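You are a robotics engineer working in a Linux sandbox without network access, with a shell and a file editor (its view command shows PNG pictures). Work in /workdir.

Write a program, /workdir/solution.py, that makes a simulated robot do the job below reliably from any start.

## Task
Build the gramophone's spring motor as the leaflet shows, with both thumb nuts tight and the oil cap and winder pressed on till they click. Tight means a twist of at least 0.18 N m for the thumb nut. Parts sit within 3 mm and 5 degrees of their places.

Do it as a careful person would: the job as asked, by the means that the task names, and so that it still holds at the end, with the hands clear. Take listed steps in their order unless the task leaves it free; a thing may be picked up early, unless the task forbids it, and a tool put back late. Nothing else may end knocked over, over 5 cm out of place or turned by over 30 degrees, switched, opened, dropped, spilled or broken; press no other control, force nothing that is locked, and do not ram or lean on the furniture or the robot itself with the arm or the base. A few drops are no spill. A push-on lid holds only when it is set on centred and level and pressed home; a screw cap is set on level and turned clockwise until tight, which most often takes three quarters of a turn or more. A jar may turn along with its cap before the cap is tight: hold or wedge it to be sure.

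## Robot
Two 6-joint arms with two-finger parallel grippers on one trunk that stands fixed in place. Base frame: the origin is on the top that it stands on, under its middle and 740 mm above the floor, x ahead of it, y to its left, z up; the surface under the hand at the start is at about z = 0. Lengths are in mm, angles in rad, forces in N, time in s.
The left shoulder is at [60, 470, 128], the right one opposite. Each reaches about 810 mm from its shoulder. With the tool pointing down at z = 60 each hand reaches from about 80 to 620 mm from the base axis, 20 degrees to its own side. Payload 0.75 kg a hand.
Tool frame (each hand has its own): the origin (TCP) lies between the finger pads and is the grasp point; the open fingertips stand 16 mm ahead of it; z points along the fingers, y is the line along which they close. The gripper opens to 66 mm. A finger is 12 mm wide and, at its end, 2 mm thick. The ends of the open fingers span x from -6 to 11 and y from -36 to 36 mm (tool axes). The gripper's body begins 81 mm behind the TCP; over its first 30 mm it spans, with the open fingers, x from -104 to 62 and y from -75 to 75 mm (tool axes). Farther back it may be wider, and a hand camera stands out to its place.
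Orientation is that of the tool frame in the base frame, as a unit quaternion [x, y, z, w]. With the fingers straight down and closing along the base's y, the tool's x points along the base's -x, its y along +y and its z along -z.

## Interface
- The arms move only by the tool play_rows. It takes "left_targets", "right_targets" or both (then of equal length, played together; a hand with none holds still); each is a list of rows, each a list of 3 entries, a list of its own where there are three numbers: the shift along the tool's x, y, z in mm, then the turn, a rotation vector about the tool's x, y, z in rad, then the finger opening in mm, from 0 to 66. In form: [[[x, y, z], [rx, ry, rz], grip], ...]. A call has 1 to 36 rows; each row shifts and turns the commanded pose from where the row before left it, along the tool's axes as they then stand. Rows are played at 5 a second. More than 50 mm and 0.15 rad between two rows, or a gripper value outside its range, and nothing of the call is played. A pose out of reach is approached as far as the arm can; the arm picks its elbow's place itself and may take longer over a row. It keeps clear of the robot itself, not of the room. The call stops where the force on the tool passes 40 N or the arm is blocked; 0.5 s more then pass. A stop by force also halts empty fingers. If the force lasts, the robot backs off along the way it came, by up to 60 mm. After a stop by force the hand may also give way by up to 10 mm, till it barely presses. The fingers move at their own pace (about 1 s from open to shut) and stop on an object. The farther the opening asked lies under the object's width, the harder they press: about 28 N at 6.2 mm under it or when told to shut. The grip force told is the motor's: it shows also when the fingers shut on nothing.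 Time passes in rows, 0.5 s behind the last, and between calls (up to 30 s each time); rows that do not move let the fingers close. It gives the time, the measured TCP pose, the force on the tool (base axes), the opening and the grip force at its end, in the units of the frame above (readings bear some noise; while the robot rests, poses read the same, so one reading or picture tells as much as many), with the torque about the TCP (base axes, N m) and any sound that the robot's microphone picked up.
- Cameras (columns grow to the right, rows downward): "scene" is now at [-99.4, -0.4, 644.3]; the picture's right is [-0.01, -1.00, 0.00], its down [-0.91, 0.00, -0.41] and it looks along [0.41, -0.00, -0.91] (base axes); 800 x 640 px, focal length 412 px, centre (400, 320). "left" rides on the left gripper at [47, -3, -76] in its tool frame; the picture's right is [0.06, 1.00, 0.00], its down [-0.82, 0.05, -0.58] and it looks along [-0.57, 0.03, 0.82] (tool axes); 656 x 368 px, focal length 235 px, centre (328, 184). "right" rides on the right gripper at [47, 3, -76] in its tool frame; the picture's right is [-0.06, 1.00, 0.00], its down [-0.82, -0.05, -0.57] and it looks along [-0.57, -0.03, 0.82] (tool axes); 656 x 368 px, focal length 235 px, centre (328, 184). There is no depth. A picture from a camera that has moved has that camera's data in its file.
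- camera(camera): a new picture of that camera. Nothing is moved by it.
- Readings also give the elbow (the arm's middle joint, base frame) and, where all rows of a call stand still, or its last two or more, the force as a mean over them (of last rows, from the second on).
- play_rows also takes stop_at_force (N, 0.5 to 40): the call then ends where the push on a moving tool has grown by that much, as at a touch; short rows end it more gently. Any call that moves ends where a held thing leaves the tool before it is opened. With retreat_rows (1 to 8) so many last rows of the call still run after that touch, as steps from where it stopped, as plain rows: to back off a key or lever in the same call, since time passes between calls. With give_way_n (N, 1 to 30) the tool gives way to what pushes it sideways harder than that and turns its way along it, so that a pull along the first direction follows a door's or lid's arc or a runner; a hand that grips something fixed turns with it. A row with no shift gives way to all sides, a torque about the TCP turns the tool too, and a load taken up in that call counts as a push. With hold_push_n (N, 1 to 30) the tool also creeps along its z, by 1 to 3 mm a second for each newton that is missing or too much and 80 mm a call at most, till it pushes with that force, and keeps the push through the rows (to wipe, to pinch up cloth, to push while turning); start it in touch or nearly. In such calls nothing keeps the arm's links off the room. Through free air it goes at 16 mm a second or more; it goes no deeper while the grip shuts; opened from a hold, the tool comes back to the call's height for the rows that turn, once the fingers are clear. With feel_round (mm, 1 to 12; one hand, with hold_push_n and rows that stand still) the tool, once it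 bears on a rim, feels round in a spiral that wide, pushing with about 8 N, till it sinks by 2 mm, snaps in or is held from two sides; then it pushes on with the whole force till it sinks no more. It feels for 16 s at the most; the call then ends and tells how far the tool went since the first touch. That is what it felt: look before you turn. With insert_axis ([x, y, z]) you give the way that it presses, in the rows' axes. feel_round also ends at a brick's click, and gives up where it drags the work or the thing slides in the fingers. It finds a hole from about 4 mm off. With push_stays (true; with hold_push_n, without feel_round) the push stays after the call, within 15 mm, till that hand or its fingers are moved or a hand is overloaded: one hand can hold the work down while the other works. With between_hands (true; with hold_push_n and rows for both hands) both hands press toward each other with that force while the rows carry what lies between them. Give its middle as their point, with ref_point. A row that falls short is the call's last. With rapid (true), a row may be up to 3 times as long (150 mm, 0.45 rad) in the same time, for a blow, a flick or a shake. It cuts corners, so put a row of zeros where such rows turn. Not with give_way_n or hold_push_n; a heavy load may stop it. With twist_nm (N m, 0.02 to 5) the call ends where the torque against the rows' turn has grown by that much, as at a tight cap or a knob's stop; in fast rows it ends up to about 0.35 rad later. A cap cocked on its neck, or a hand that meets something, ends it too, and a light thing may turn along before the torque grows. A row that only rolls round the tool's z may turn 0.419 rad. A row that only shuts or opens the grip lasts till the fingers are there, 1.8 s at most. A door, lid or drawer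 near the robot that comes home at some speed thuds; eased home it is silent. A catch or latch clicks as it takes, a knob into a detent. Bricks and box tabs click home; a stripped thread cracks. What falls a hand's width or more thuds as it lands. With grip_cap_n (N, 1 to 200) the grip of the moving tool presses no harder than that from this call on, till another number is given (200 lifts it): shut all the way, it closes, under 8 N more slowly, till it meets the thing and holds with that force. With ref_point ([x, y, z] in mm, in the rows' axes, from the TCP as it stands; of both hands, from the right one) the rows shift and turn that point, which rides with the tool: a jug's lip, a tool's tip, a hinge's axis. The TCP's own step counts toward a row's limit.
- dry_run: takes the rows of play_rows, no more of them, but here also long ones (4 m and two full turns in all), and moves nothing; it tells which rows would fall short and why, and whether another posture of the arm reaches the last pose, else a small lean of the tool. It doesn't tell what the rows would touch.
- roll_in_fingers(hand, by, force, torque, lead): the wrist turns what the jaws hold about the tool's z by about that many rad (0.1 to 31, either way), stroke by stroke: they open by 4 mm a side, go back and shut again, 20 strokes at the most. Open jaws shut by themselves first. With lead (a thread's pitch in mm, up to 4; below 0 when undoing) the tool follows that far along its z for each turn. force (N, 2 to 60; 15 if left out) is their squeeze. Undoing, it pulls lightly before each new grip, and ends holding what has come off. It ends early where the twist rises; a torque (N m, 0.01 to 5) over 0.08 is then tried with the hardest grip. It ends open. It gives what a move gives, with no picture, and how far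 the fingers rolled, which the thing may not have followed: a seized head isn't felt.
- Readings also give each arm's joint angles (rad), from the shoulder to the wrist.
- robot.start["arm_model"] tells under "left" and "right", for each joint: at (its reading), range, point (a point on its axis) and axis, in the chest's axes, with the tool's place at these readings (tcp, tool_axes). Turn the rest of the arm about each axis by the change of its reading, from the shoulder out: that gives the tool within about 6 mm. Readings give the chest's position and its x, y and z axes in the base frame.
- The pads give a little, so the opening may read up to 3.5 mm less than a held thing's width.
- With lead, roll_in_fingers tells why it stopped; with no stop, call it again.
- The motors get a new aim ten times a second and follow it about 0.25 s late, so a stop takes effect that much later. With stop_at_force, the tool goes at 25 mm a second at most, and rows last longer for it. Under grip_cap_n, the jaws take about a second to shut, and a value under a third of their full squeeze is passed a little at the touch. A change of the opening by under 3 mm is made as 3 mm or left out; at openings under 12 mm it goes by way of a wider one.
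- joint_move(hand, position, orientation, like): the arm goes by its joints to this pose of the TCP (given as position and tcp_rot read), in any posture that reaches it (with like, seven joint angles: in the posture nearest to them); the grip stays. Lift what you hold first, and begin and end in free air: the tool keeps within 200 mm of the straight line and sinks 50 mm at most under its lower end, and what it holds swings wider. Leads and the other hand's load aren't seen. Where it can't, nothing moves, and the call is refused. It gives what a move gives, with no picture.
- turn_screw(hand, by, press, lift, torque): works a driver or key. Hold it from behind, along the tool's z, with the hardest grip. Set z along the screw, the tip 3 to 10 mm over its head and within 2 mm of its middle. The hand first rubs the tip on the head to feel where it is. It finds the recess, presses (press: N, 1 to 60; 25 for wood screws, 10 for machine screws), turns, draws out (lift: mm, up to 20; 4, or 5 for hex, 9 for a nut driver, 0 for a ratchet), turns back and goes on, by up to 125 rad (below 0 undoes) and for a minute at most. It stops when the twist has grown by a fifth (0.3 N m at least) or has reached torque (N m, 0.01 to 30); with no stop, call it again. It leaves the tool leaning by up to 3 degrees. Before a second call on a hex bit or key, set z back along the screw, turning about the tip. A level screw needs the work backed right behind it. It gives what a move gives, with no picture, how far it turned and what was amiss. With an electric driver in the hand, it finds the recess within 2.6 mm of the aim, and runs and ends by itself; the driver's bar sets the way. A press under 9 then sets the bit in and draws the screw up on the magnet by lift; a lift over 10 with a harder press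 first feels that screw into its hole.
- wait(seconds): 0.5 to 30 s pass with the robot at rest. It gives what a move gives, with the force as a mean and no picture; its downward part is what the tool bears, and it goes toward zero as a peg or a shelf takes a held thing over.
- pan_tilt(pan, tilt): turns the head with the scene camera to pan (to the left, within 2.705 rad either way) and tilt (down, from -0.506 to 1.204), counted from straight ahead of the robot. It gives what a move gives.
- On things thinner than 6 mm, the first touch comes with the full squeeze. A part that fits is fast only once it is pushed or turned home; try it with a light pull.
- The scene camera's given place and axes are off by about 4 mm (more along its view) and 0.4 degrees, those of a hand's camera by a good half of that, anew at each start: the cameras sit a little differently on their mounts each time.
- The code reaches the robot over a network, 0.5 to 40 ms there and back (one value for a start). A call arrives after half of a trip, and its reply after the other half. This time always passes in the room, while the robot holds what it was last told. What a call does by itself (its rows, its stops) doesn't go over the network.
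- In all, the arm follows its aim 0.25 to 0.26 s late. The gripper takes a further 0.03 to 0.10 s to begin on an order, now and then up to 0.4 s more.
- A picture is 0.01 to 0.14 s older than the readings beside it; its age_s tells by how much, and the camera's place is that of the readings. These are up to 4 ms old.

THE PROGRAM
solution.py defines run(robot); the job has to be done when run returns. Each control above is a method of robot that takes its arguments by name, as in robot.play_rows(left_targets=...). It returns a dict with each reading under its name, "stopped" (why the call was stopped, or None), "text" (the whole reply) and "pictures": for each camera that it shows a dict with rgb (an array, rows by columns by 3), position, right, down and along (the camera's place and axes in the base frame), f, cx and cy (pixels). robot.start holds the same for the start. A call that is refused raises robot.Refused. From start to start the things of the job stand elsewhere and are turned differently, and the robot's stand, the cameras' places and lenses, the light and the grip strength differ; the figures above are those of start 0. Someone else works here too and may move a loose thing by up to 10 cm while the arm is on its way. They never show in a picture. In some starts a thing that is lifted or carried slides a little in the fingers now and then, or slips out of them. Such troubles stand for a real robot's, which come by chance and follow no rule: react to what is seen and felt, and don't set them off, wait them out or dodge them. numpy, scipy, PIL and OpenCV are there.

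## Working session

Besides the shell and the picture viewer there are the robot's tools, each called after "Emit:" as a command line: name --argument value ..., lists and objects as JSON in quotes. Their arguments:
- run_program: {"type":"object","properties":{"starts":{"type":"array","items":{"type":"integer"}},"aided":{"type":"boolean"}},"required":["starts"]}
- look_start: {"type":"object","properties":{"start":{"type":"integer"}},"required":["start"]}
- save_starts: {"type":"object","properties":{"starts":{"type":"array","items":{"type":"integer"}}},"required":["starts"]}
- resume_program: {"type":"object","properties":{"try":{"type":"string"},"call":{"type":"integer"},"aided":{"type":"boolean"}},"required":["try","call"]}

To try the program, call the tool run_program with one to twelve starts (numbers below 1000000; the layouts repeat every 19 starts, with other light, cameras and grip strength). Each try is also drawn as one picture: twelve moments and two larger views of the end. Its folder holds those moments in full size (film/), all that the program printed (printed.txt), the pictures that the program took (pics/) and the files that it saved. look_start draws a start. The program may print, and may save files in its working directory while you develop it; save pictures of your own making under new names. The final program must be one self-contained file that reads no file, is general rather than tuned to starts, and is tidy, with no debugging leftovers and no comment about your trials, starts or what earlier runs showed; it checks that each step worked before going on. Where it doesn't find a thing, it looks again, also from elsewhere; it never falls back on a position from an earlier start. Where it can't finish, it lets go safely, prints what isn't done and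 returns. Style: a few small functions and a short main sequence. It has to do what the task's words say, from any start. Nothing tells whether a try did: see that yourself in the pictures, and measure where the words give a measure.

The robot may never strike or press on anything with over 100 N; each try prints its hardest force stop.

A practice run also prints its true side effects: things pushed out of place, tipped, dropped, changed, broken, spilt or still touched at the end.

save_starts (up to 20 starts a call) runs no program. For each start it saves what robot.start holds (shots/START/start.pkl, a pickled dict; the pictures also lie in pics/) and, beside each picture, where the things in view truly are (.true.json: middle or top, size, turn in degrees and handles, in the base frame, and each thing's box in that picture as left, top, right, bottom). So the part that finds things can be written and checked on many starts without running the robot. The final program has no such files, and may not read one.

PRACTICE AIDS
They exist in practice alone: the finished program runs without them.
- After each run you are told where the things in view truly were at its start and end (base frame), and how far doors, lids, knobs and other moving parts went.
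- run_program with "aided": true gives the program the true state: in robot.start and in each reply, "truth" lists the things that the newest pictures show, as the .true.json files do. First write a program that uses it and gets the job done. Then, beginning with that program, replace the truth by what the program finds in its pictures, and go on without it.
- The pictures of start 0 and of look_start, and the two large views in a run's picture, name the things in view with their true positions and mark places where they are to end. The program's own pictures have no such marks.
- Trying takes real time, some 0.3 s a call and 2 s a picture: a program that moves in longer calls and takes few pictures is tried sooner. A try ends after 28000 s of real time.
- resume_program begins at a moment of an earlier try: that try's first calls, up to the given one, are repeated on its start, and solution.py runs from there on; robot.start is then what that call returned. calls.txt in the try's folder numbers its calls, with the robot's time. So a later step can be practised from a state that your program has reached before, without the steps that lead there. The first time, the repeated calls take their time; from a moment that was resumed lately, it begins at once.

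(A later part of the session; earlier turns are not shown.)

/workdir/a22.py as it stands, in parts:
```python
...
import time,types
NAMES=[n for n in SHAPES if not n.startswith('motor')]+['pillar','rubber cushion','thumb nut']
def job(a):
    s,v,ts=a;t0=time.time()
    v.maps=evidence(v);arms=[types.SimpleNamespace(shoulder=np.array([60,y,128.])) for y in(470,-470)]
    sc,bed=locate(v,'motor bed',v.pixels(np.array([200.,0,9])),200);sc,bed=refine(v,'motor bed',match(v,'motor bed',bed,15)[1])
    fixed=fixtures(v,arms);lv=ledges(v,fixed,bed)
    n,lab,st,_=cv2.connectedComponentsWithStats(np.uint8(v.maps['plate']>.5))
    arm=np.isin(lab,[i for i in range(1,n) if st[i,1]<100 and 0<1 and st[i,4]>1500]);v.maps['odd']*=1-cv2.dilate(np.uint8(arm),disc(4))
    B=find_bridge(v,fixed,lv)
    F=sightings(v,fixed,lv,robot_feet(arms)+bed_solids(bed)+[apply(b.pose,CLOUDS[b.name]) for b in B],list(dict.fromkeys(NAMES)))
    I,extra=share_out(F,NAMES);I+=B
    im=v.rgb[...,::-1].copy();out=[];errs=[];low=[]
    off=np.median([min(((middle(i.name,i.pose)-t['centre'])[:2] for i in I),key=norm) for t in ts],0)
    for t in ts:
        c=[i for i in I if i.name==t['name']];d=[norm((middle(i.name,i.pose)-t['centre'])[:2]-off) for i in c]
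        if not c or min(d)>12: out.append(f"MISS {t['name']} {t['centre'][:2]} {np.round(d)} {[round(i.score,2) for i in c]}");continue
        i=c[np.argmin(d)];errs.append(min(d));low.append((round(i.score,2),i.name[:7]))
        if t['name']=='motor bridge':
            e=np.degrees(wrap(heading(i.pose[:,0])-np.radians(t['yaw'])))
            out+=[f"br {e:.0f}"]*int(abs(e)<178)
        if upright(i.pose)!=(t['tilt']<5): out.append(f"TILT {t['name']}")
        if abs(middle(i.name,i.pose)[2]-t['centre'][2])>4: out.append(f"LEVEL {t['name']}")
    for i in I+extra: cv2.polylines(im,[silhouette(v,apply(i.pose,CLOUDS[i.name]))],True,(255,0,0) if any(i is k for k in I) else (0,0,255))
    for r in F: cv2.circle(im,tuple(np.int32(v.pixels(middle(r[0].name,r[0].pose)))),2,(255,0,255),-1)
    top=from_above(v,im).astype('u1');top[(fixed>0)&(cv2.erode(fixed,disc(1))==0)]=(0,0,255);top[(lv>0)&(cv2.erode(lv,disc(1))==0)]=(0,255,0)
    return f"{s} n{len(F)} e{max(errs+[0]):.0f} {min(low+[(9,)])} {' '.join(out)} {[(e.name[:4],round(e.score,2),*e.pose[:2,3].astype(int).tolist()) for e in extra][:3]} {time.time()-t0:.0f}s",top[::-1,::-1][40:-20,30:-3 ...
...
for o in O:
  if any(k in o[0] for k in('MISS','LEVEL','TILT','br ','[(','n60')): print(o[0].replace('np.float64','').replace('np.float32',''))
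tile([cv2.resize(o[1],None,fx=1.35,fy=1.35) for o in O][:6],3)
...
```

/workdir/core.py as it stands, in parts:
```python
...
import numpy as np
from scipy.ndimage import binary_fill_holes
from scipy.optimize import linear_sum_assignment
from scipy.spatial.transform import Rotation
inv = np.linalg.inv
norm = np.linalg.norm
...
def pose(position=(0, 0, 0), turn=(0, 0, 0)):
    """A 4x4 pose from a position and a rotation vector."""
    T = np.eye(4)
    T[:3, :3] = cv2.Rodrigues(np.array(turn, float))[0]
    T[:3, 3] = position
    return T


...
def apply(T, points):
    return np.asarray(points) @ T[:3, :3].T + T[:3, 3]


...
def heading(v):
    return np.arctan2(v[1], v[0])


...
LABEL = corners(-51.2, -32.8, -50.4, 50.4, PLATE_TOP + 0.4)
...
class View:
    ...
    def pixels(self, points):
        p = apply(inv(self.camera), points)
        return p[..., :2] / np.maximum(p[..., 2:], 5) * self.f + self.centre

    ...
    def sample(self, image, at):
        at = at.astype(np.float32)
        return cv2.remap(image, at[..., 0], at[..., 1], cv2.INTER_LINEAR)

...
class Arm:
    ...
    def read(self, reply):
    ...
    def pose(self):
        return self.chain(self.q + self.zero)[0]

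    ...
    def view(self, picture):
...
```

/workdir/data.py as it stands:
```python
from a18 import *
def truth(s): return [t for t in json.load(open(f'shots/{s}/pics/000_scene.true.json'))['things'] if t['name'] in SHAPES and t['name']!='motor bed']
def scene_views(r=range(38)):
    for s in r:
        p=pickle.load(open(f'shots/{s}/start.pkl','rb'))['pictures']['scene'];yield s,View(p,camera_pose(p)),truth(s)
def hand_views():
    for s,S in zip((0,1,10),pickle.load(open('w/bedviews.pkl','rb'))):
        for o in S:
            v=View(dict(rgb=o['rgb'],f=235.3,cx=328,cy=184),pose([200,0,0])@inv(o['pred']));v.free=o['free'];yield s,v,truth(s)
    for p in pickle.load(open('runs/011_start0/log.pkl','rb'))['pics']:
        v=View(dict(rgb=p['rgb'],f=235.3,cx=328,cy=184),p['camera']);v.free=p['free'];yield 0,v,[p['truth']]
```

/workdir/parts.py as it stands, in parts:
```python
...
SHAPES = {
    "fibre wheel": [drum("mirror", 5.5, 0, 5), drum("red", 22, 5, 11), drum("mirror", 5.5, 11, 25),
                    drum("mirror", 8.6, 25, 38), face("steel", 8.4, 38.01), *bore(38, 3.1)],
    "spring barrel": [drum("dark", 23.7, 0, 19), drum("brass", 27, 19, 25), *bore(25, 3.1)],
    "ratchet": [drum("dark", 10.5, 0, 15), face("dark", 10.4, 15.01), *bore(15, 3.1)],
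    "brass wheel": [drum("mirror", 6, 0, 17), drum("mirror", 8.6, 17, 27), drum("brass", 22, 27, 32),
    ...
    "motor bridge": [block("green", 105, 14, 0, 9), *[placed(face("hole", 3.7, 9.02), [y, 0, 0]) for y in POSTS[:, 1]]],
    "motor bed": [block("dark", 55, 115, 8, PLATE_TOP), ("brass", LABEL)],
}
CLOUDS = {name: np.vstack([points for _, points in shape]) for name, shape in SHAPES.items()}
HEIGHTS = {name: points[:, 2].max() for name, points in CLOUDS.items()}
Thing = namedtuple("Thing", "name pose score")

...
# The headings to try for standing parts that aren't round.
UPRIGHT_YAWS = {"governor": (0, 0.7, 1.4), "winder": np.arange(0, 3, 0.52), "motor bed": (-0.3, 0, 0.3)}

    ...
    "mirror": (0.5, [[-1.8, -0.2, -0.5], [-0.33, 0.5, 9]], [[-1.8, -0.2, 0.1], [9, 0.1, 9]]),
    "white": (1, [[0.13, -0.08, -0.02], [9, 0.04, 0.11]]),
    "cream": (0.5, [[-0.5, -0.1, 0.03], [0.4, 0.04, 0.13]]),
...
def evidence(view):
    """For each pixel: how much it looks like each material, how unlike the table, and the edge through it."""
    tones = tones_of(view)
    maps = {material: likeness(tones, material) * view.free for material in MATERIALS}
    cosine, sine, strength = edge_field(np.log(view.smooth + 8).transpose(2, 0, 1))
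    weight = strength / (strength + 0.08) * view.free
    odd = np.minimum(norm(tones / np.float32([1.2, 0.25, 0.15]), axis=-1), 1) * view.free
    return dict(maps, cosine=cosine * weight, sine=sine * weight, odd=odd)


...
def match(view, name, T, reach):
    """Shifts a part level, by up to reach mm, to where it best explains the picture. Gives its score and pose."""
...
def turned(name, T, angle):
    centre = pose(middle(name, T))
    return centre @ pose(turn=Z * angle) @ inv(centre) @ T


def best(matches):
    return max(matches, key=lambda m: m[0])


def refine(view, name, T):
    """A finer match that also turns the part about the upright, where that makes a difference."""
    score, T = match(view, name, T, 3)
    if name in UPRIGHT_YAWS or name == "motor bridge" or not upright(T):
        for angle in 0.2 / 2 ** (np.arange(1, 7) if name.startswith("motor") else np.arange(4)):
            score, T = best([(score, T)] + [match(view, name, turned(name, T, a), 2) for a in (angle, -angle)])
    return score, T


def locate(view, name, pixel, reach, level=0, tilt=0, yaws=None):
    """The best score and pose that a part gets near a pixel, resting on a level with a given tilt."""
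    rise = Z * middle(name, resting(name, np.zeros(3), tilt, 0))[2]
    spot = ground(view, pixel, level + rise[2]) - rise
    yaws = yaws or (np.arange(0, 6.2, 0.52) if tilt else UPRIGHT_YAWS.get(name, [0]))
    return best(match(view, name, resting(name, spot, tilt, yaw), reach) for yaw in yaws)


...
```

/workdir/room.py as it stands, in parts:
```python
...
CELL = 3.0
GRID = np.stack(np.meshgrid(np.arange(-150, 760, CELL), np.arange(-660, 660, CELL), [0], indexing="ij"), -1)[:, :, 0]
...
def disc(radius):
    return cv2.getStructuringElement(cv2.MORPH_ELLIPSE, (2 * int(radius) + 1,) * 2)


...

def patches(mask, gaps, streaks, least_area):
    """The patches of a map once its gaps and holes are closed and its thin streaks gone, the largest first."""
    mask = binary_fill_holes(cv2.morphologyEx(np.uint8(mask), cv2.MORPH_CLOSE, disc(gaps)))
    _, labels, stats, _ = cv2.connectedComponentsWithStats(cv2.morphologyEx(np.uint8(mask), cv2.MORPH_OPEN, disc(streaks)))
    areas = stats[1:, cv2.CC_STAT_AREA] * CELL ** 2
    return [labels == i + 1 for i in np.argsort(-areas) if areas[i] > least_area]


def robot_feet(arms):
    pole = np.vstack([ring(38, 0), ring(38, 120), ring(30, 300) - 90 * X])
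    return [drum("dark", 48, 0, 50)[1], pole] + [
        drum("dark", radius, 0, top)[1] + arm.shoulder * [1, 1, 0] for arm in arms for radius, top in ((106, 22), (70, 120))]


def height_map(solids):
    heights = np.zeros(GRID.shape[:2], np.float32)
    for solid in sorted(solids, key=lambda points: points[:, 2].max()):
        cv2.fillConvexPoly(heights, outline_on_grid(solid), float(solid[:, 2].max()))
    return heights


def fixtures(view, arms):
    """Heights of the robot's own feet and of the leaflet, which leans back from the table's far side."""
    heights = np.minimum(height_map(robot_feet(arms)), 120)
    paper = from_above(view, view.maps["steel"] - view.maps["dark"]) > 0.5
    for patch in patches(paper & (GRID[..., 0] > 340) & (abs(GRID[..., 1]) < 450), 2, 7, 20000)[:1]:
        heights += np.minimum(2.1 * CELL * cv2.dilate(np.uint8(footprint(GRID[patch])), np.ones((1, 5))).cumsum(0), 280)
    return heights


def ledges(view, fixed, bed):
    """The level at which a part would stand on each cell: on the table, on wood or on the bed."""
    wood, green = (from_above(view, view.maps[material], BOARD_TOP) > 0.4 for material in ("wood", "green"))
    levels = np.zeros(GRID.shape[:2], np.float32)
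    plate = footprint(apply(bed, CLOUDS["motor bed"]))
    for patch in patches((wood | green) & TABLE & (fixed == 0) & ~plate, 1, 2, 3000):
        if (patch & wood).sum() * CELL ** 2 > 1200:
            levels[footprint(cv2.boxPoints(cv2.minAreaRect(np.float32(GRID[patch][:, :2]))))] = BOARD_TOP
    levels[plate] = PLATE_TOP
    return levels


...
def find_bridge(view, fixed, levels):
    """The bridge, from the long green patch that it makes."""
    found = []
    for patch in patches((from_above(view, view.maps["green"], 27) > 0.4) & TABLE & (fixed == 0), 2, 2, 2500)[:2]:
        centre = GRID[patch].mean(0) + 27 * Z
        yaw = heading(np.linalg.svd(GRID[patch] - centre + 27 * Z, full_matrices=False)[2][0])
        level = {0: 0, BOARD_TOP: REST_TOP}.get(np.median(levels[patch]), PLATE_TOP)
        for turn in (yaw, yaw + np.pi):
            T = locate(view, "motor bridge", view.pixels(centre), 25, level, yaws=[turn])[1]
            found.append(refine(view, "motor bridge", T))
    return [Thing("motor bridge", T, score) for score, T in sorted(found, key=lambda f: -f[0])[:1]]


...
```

View /workdir/w/m.png

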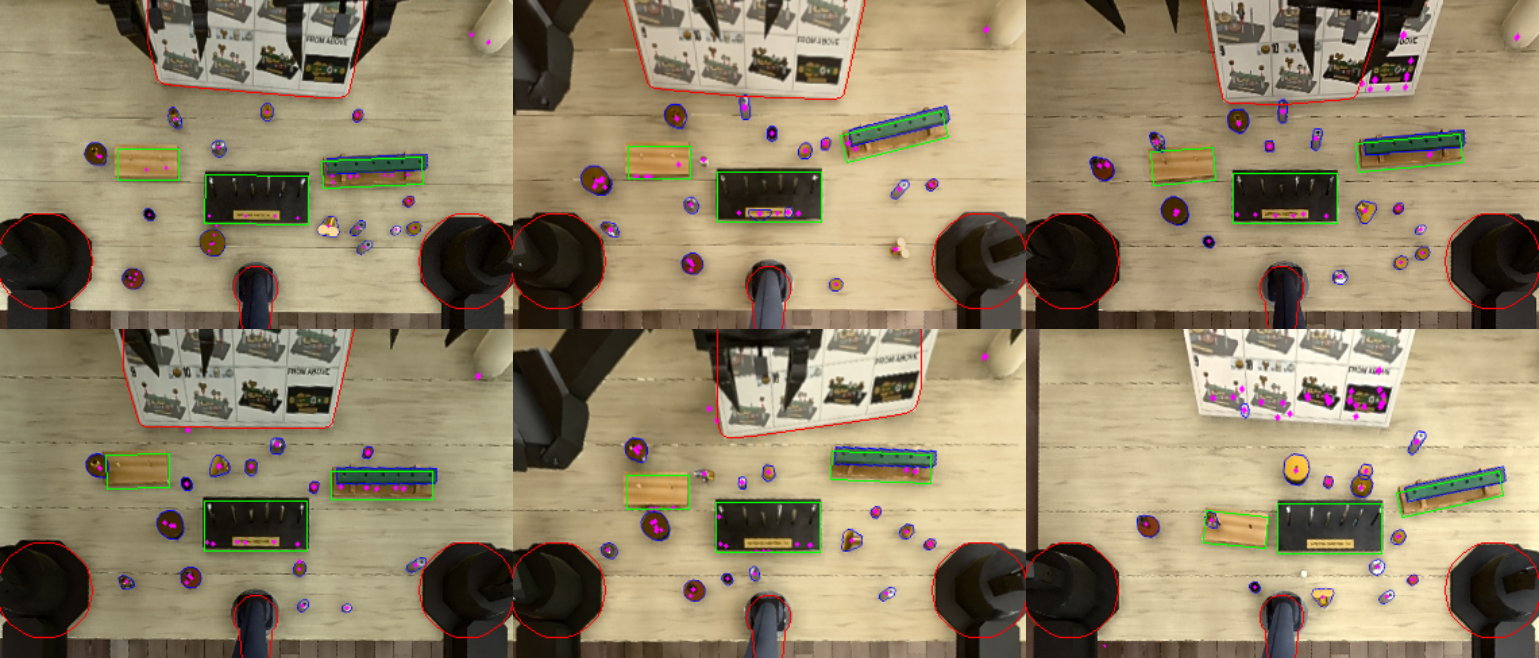

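```bash
cd /workdir; python3 - <<'E'
s=open('parts.py').read()
s=s.replace('''("brass", LABEL)],
}''','''("brass", LABEL)],
    "leaflet": [("paper", np.array([[x, y, z] for x, z in ((-62, 0), (62, 265)) for y in (-210, 210)]))],
}''')
s=s.replace('''"motor bed": (-0.3, 0, 0.3)}''','''"motor bed": (-0.3, 0, 0.3),
                "leaflet": np.arange(-0.3, 0.31, 0.075)}''')
s=s.replace('''    "white": (1,''','''    "paper": (1, [[-0.7, -0.2, 0.03], [9, 0.05, 9]]),
    "white": (1,''')
s=s.replace('''(np.arange(1, 7) if name.startswith("motor") else np.arange(4))''','''(np.arange(4) if name in SMALL_PARTS else np.arange(1, 7))''')
s=s.replace('''Thing = namedtuple''','''SMALL_PARTS = [name for name, points in CLOUDS.items() if np.ptp(points) < 100]
Thing = namedtuple''')
s=s.replace('''    odd = np.minimum(norm(tones / np.float32([1.2, 0.25, 0.15]), axis=-1), 1) * view.free
''','''    unshadowed = tones - np.clip(tones, np.float32([-0.7, 0, -0.04]), np.float32([0.1, 0.03, 0]))
    odd = np.minimum(norm(unshadowed / np.float32([0.4, 0.22, 0.13]), axis=-1), 1) * view.free
''')
s+='''

def find_large(view, name, spot):
    """The score and pose of the bed or the leaflet, sought widely around a spot."""
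    T = locate(view, name, view.pixels(spot + Z * HEIGHTS[name] / 2), 200)[1]
    for reach in (40, 15):
        score, T = refine(view, name, best(match(view, name, turned(name, T, a), reach) for a in (-0.06, 0, 0.06))[1])
    return score, T
'''
open('parts.py','w').write(s)
s=open('room.py').read()
old=s[s.index("def fixtures("):s.index("def ledges(")]
new='''def fixtures(arms, leaflet):
    """Heights of the robot's own feet and of the leaflet, which leans back."""
    behind, aside, _ = np.moveaxis(apply(inv(leaflet), GRID) + 65 * X, -1, 0)
    return np.maximum(np.minimum(height_map(robot_feet(arms)), 120), np.float32(np.clip(2.1 * behind, 0, 270) * (abs(aside) < 215)))


'''
s=s.replace(old,new)
old=s[s.index("def patches("):s.index("def robot_feet(")]
new='''def patches(mask, least_area):
    """The patches of a map once its gaps are closed and its thin streaks gone, the largest first."""
    mask = cv2.morphologyEx(cv2.morphologyEx(np.uint8(mask), cv2.MORPH_CLOSE, disc(2)), cv2.MORPH_OPEN, disc(2))
    _, labels, stats, _ = cv2.connectedComponentsWithStats(mask)
    areas = stats[1:, cv2.CC_STAT_AREA] * CELL ** 2
    return [labels == i + 1 for i in np.argsort(-areas) if areas[i] > least_area]


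'''
s=s.replace(old,new).replace(", 1, 2, 3000)",", 3000)").replace(", 2, 2, 2500)",", 2500)")
open('room.py','w').write(s)
s=open('core.py').read().replace("from scipy.ndimage import binary_fill_holes\n","");open('core.py','w').write(s)
s=open('a22.py').read()
s=s.replace("NAMES=[n for n in SHAPES if not n.startswith('motor')]+","NAMES=SMALL_PARTS+")
i=s.index("    sc,bed=locate");j=s.index("lv=ledges")
s=s[:i]+"    sc,bed=find_large(v,'motor bed',np.array([200.,0,0]));sl,leaf=find_large(v,'leaflet',np.array([480.,0,0]));fixed=fixtures(arms,leaf);"+s[j:]
s=s.replace("im=v.rgb[...,::-1].copy();out=[]","im=v.rgb[...,::-1].copy();out=[f'MISS leaflet {sl:.2f}']*int(sl<.45)")
open('a22.py','w').write(s)
s=open('data.py').read().replace("t['name']!='motor bed'","t['name'] not in('motor bed','leaflet')");open('data.py','w').write(s)
E
cat > a26.py <<'E'
from data import *
from room import *
for s,v,ts in scene_views():
    J={t['name']:t for t in json.load(open(f'shots/{s}/pics/000_scene.true.json'))['things']}
    if 'leaflet' in J and s<19:
        sc,bed=find_large(v,'motor bed',np.array([200.,0,0]));sl,L=find_large(v,'leaflet',np.array([480.,0,0]));t=J['leaflet'];T=pose(t['centre'],Z*np.radians(t['yaw']+90))
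        print(s,round(sl,2),(apply(L,[-62,0,0])-apply(T,[-96.5,0,-133]))[:2].round(),'bedx',round(bed[0,3]-200),round(np.degrees(heading(L[:,0]))-t['yaw']-90,1),end=' | ')
    if 'wheel board' in J and s<19:
        b=J['wheel board'];T=pose(b['centre'],Z*np.radians(b['yaw']))
        for t in ts:
            p=apply(inv(T),t['centre'])
            if abs(p[0])<95 and abs(p[1])<55: print('\n',s,t['name'],p[:2].round(),t['foot_top_z'],t['tilt'],end=' ')
E
python3 a26.py; echo; OMP_NUM_THREADS=1 python3 a22.py "range(38)" | cut -c1-200
```

```text
1 0.31 [-134.   24.] bedx 3 2.9 | 4 0.31 [-175.   30.] bedx -2 0.8 | 5 0.3 [ 295. -207.] bedx 2 -0.1 | 7 0.3 [-22.   2.] bedx 5 -4.6 | 8 0.37 [-7.  6.] bedx 4 -0.8 | 9 0.32 [-140.  -32.] bedx 1 -6.6 | 10 0.3 [-158.  -21.] bedx 2 -5.4 | 15 0.51 [308. -62.] bedx 3 -1.8 | 16 0.31 [-137.  -15.] bedx -3 1.6 | 17 0.29 [-145.   48.] bedx 2 -1.4 | 
0 n44 e7 ((0.57), 'pillar') MISS leaflet 0.23 MISS rubber cushion [388.0, -223.0] [224. 295.] [(0.86), (0.3)] MISS turntable hub [311.0, 86.0] [] [] MISS thumb nut [391.0, -21.0] [415. 243.] [(0.78), 
1 n60 e4 ((0.4), 'oil cap') MISS leaflet 0.31 MISS motor bridge [286.0, -266.0] [45.] [0.64] MISS rubber cushion [349.0, -171.0] [196.] [(0.83)] MISS thumb nut [305.0, -114.0] [240. 169.] [(0.86), (0.
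2 n60 e4 ((0.38), 'winder') MISS leaflet 0.26 MISS governor [354.0, 220.0] [] [] MISS motor bridge [298.0, -146.0] [] [] MISS rubber cushion [380.0, -153.0] [254. 116.] [(0.82), (0.34)] MISS turntable
4 n57 e2 ((0.34), 'winder') MISS leaflet 0.31 MISS brass wheel [290.0, 173.0] [] [] MISS pillar [398.0, -46.0] [325. 130.] [(0.58), (0.39)] MISS rubber cushion [390.0, 60.0] [448.] [(0.85)] MISS turnt
5 n60 e3 ((0.32), 'winder') MISS leaflet 0.30 MISS oil cap [274.0, 143.0] [290.] [(0.29)] [] 10s
6 n21 e5 ((0.38), 'turntab') MISS leaflet 0.36 [] 5s
7 n60 e5 ((0.39), 'turntab') MISS leaflet 0.30 [] 15s
8 n30 e5 ((0.49), 'governo') MISS leaflet 0.37 [] 7s
9 n39 e11 ((0.46), 'turntab') MISS leaflet 0.32 MISS pillar [309.0, -142.0] [ 50. 444.] [(0.63), (0.25)] MISS thumb nut [292.0, 58.0] [307.] [(0.86)] [] 8s
10 n37 e3 ((0.41), 'turntab') MISS leaflet 0.30 MISS pillar [373.0, -18.0] [362. 288.] [(0.76), (0.33)] MISS rubber cushion [324.0, -224.0] [518. 428.] [(0.39), (0.24)] MISS rubber cushion [287.0, -14
12 n60 e6 ((0.39), 'turntab') MISS leaflet 0.28 [] 16s
13 n60 e11 ((0.41), 'winder') MISS leaflet 0.39 TILT brass wheel LEVEL brass wheel MISS governor [200.0, 155.0] [] [] MISS oil cap [96.0, -41.0] [371.] [(0.31)] [] 11s
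14 n60 e3 ((0.45), 'turntab') MISS leaflet 0.40 MISS oil cap [125.0, -192.0] [435.] [(0.36)] [] 10s
15 n60 e3 ((0.52), 'pillar') MISS brass wheel [304.0, 329.0] [13.] [(0.73)] MISS turntable hub [373.0, -46.0] [] [] MISS oil cap [19.0, -198.0] [450.] [(0.26)] [('ratc', (0.44), 466, -79)] 10s
16 n45 e4 ((0.47), 'turntab') MISS leaflet 0.31 MISS rubber cushion [336.0, -47.0] [201. 377.] [(0.25), (0.26)] MISS rubber cushion [337.0, -6.0] [187. 341.] [(0.25), (0.26)] MISS oil cap [319.0, 72.0
17 n60 e4 ((0.58), 'pillar') MISS leaflet 0.29 MISS governor [364.0, 141.0] [] [] MISS motor bridge [285.0, -265.0] [804.] [0.22] MISS turntable hub [291.0, 95.0] [] [] MISS thumb nut [358.0, -42.0] [
18 n60 e9 ((0.51), 'pillar') MISS leaflet 0.30 LEVEL governor [] 11s
19 n56 e3 ((0.55), 'pillar') MISS leaflet 0.32 MISS governor [363.0, 176.0] [] [] MISS turntable hub [312.0, 86.0] [] [] MISS thumb nut [391.0, -22.0] [416. 303.] [(0.8), (0.31)] [] 15s
20 n60 e3 ((0.48), 'governo') MISS leaflet 0.41 MISS oil cap [74.0, -272.0] [452.] [(0.33)] [('pill', (0.44), 445, -206)] 11s
21 n40 e3 ((0.52), 'turntab') MISS leaflet 0.25 [] 10s
22 n60 e3 ((0.23), 'governo') MISS leaflet 0.42 MISS oil cap [293.0, 56.0] [299.] [(0.39)] [] 10s
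23 n30 e4 ((0.49), 'winder') MISS leaflet 0.27 MISS brass wheel [290.0, 173.0] [] [] MISS pillar [398.0, -46.0] [325. 188.] [(0.51), (0.4)] MISS rubber cushion [390.0, 60.0] [447.] [(0.79)] MISS turnt
24 n50 e7 ((0.47), 'turntab') MISS leaflet 0.28 MISS ratchet [335.0, -6.0] [212.] [(0.28)] MISS pillar [380.0, 52.0] [380. 273.] [(0.59), (0.25)] MISS rubber cushion [313.0, -124.0] [257. 176.] [(0.87
25 n60 e2 ((0.52), 'turntab') MISS leaflet 0.38 [] 12s
26 n60 e8 ((0.38), 'turntab') MISS leaflet 0.41 MISS oil cap [167.0, 239.0] [450.] [(0.26)] [('ratc', (0.44), 498, -73)] 10s
27 n35 e8 ((0.51), 'governo') MISS leaflet 0.28 [('pill', (0.42), 483, -210)] 9s
28 n60 e3 ((0.47), 'turntab') MISS pillar [309.0, -142.0] [ 52. 142.] [(0.62), (0.39)] MISS oil cap [165.0, -393.0] [580.] [(0.26)] [] 11s
29 n35 e5 ((0.58), 'turntab') MISS leaflet 0.33 br 0 MISS pillar [373.0, -18.0] [362. 233.] [(0.65), (0.31)] MISS rubber cushion [324.0, -223.0] [248. 314.] [(0.3), (0.26)] MISS rubber cushion [287.0,
30 n60 e7 ((0.44), 'turntab')  [] 14s
31 n59 e6 ((0.48), 'turntab') MISS leaflet 0.33 [] 14s
32 n60 e3 ((0.45), 'oil cap') MISS brass wheel [290.0, -170.0] [15.] [(0.65)] [] 14s
33 n44 e9 ((0.54), 'oil cap') MISS leaflet 0.31 [] 10s
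34 n60 e10 ((0.47), 'turntab') LEVEL brass wheel MISS oil cap [19.0, -198.0] [491.] [(0.3)] [] 10s
35 n60 e2 ((0.52), 'turntab') MISS leaflet 0.30 MISS oil cap [319.0, 73.0] [260.] [(0.3)] [] 12s
36 n60 e3 ((0.45), 'turntab') MISS leaflet 0.30 [('pill', (0.5), 258, -278)] 15s
37 n60 e8 ((0.45), 'pillar') MISS leaflet 0.33 LEVEL governor [('wind', (0.43), 402, 102)] 11s
[44, 60, 60, 58, 57, 60, 21, 60, 30, 39, 37, 48, 60, 60, 60, 60, 45, 60, 60, 56, 60, 40, 60, 30, 50, 60, 60, 35, 60, 35, 60, 59, 60, 44, 60, 60, 60, 60]  12s
```

```bash
cd /workdir; python3 - <<'E'
s=open('parts.py').read()
s=s.replace('''
    "leaflet": [("paper", np.array([[x, y, z] for x, z in ((-62, 0), (62, 265)) for y in (-210, 210)]))],''','')
s=s.replace(''',
                "leaflet": np.arange(-0.3, 0.31, 0.075)}''','}')
s=s[:s.index("def find_large")]+'''def find_bed(view):
    """The score and pose of the motor bed, sought widely before the robot."""
    T = locate(view, "motor bed", view.pixels(200 * X), 200)[1]
    return refine(view, "motor bed", match(view, "motor bed", T, 15)[1])
'''
open('parts.py','w').write(s)
s=open('room.py').read()
s=s.replace('''def fixtures(arms, leaflet):
    """Heights of the robot's own feet and of the leaflet, which leans back."""
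    behind, aside, _ = np.moveaxis(apply(inv(leaflet), GRID) + 65 * X, -1, 0)
''','''def find_leaflet(view):
    """The score and pose of the leaflet's bottom edge: a long straight line with paper behind it and none before."""
    paper = view.maps["paper"] + view.maps["steel"] - view.maps["dark"]
    found = []
    for yaw in np.arange(-0.35, 0.36, 0.015):
        points = apply(pose(turn=Z * yaw), GRID[GRID[:, 0, 0] > 280])
        strips = cv2.blur(view.sample(np.clip(paper, 0, 2), view.pixels(points)), (int(420 / CELL), 1))
        rise = cv2.filter2D(strips, -1, np.r_[[-1 / 14] * 7, [1 / 14] * 7], borderType=cv2.BORDER_REPLICATE)
        _, score, _, (column, row) = cv2.minMaxLoc(rise[:90])
        found.append((score, pose(points[row, column], Z * yaw)))
    return best(found)


def fixtures(arms, leaflet):
    """Heights of the robot's own feet and of the leaflet, which leans back."""
    behind, aside, _ = np.moveaxis(apply(inv(leaflet), GRID) + 3 * X, -1, 0)
''')
open('room.py','w').write(s)
for f in('a22.py','a26.py'):
    s=open(f).read().replace("find_large(v,'motor bed',np.array([200.,0,0]))","find_bed(v)").replace("find_large(v,'leaflet',np.array([480.,0,0]))","find_leaflet(v)").replace("apply(L,[-62,0,0])","L[:3,3]").replace("sl<.45","sl<.2").replace(" and s<19:\n        sc",":\n        sc")
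    open(f,'w').write(s)
E
python3 a26.py
```

```text
1 0.56 [ 5. -3.] bedx 3 0.9 | 4 0.59 [-7.  2.] bedx -3 -0.1 | 5 0.62 [4. 1.] bedx 2 0.3 | 7 0.71 [8. 6.] bedx 5 -1.0 | 8 0.74 [9. 9.] bedx 5 -0.4 | 9 0.72 [9. 3.] bedx 1 -1.0 | 10 0.76 [5. 4.] bedx 2 0.7 | 15 0.65 [ 4. -0.] bedx 2 -0.3 | 16 0.62 [-4.  7.] bedx -3 0.1 | 17 0.67 [0. 8.] bedx 2 -1.3 | 20 0.59 [4. 0.] bedx 4 -0.0 | 23 0.64 [ 3. 11.] bedx 4 -0.1 | 24 0.67 [15.  9.] bedx 10 -0.6 | 25 0.71 [-6.  0.] bedx -6 0.9 | 28 0.65 [-2.  4.] bedx -1 -0.2 | 31 0.71 [-10.   3.] bedx -6 0.4 | 33 0.63 [-1.  2.] bedx -2 0.4 | 34 0.63 [ 3. -3.] bedx -1 0.6 | 35 0.6 [1. 4.] bedx 0 1.0 | 36 0.67 [-2.  5.] bedx -2 -0.4 | 37 0.61 [ 3. -6.] bedx 6 0.3 | 
```

```bash
cd /workdir; sed -i 's/GRID) + 3 \* X, -1, 0)/GRID) + 6 * X, -1, 0)/; s/(abs(aside) < 215)/(abs(aside) < 220)/' room.py; sed -i "s/,'\[(','n60'))/,'[('))/" a22.py; OMP_NUM_THREADS=1 python3 a22.py "range(38)" | cut -c1-150
```

```text
5 n38 e4 ((0.43), 'pillar') MISS oil cap [274.0, 143.0] [219.] [(0.3)] MISS winder [81.0, -285.0] [312.] [(0.34)] [] 8s
10 n29 e9 ((0.41), 'turntab') TILT winder LEVEL winder [] 6s
13 n28 e12 ((0.41), 'winder') TILT brass wheel LEVEL brass wheel [] 5s
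15 n31 e3 ((0.42), 'oil cap') MISS brass wheel [304.0, 329.0] [13.] [(0.73)] [] 6s
18 n30 e9 ((0.5), 'pillar') LEVEL governor [] 6s
22 n46 e3 ((0.45), 'pillar') MISS governor [313.0, 138.0] [] [] [] 9s
27 n32 e8 ((0.51), 'governo')  [('pill', (0.42), 483, -210)] 8s
28 n59 e3 ((0.47), 'turntab')  [('pill', (0.44), 313, -220)] 16s
32 n58 e3 ((0.45), 'oil cap') MISS brass wheel [290.0, -170.0] [15.] [(0.65)] [] 14s
34 n22 e10 ((0.38), 'oil cap') LEVEL brass wheel [] 5s
36 n52 e3 ((0.45), 'turntab')  [('pill', (0.5), 258, -278)] 15s
37 n47 e8 ((0.45), 'pillar') LEVEL governor [] 11s
[42, 60, 60, 27, 40, 38, 20, 57, 28, 23, 29, 24, 60, 28, 49, 31, 41, 60, 30, 60, 49, 36, 46, 29, 41, 34, 46, 32, 59, 35, 50, 48, 58, 41, 22, 47, 52, 4
```

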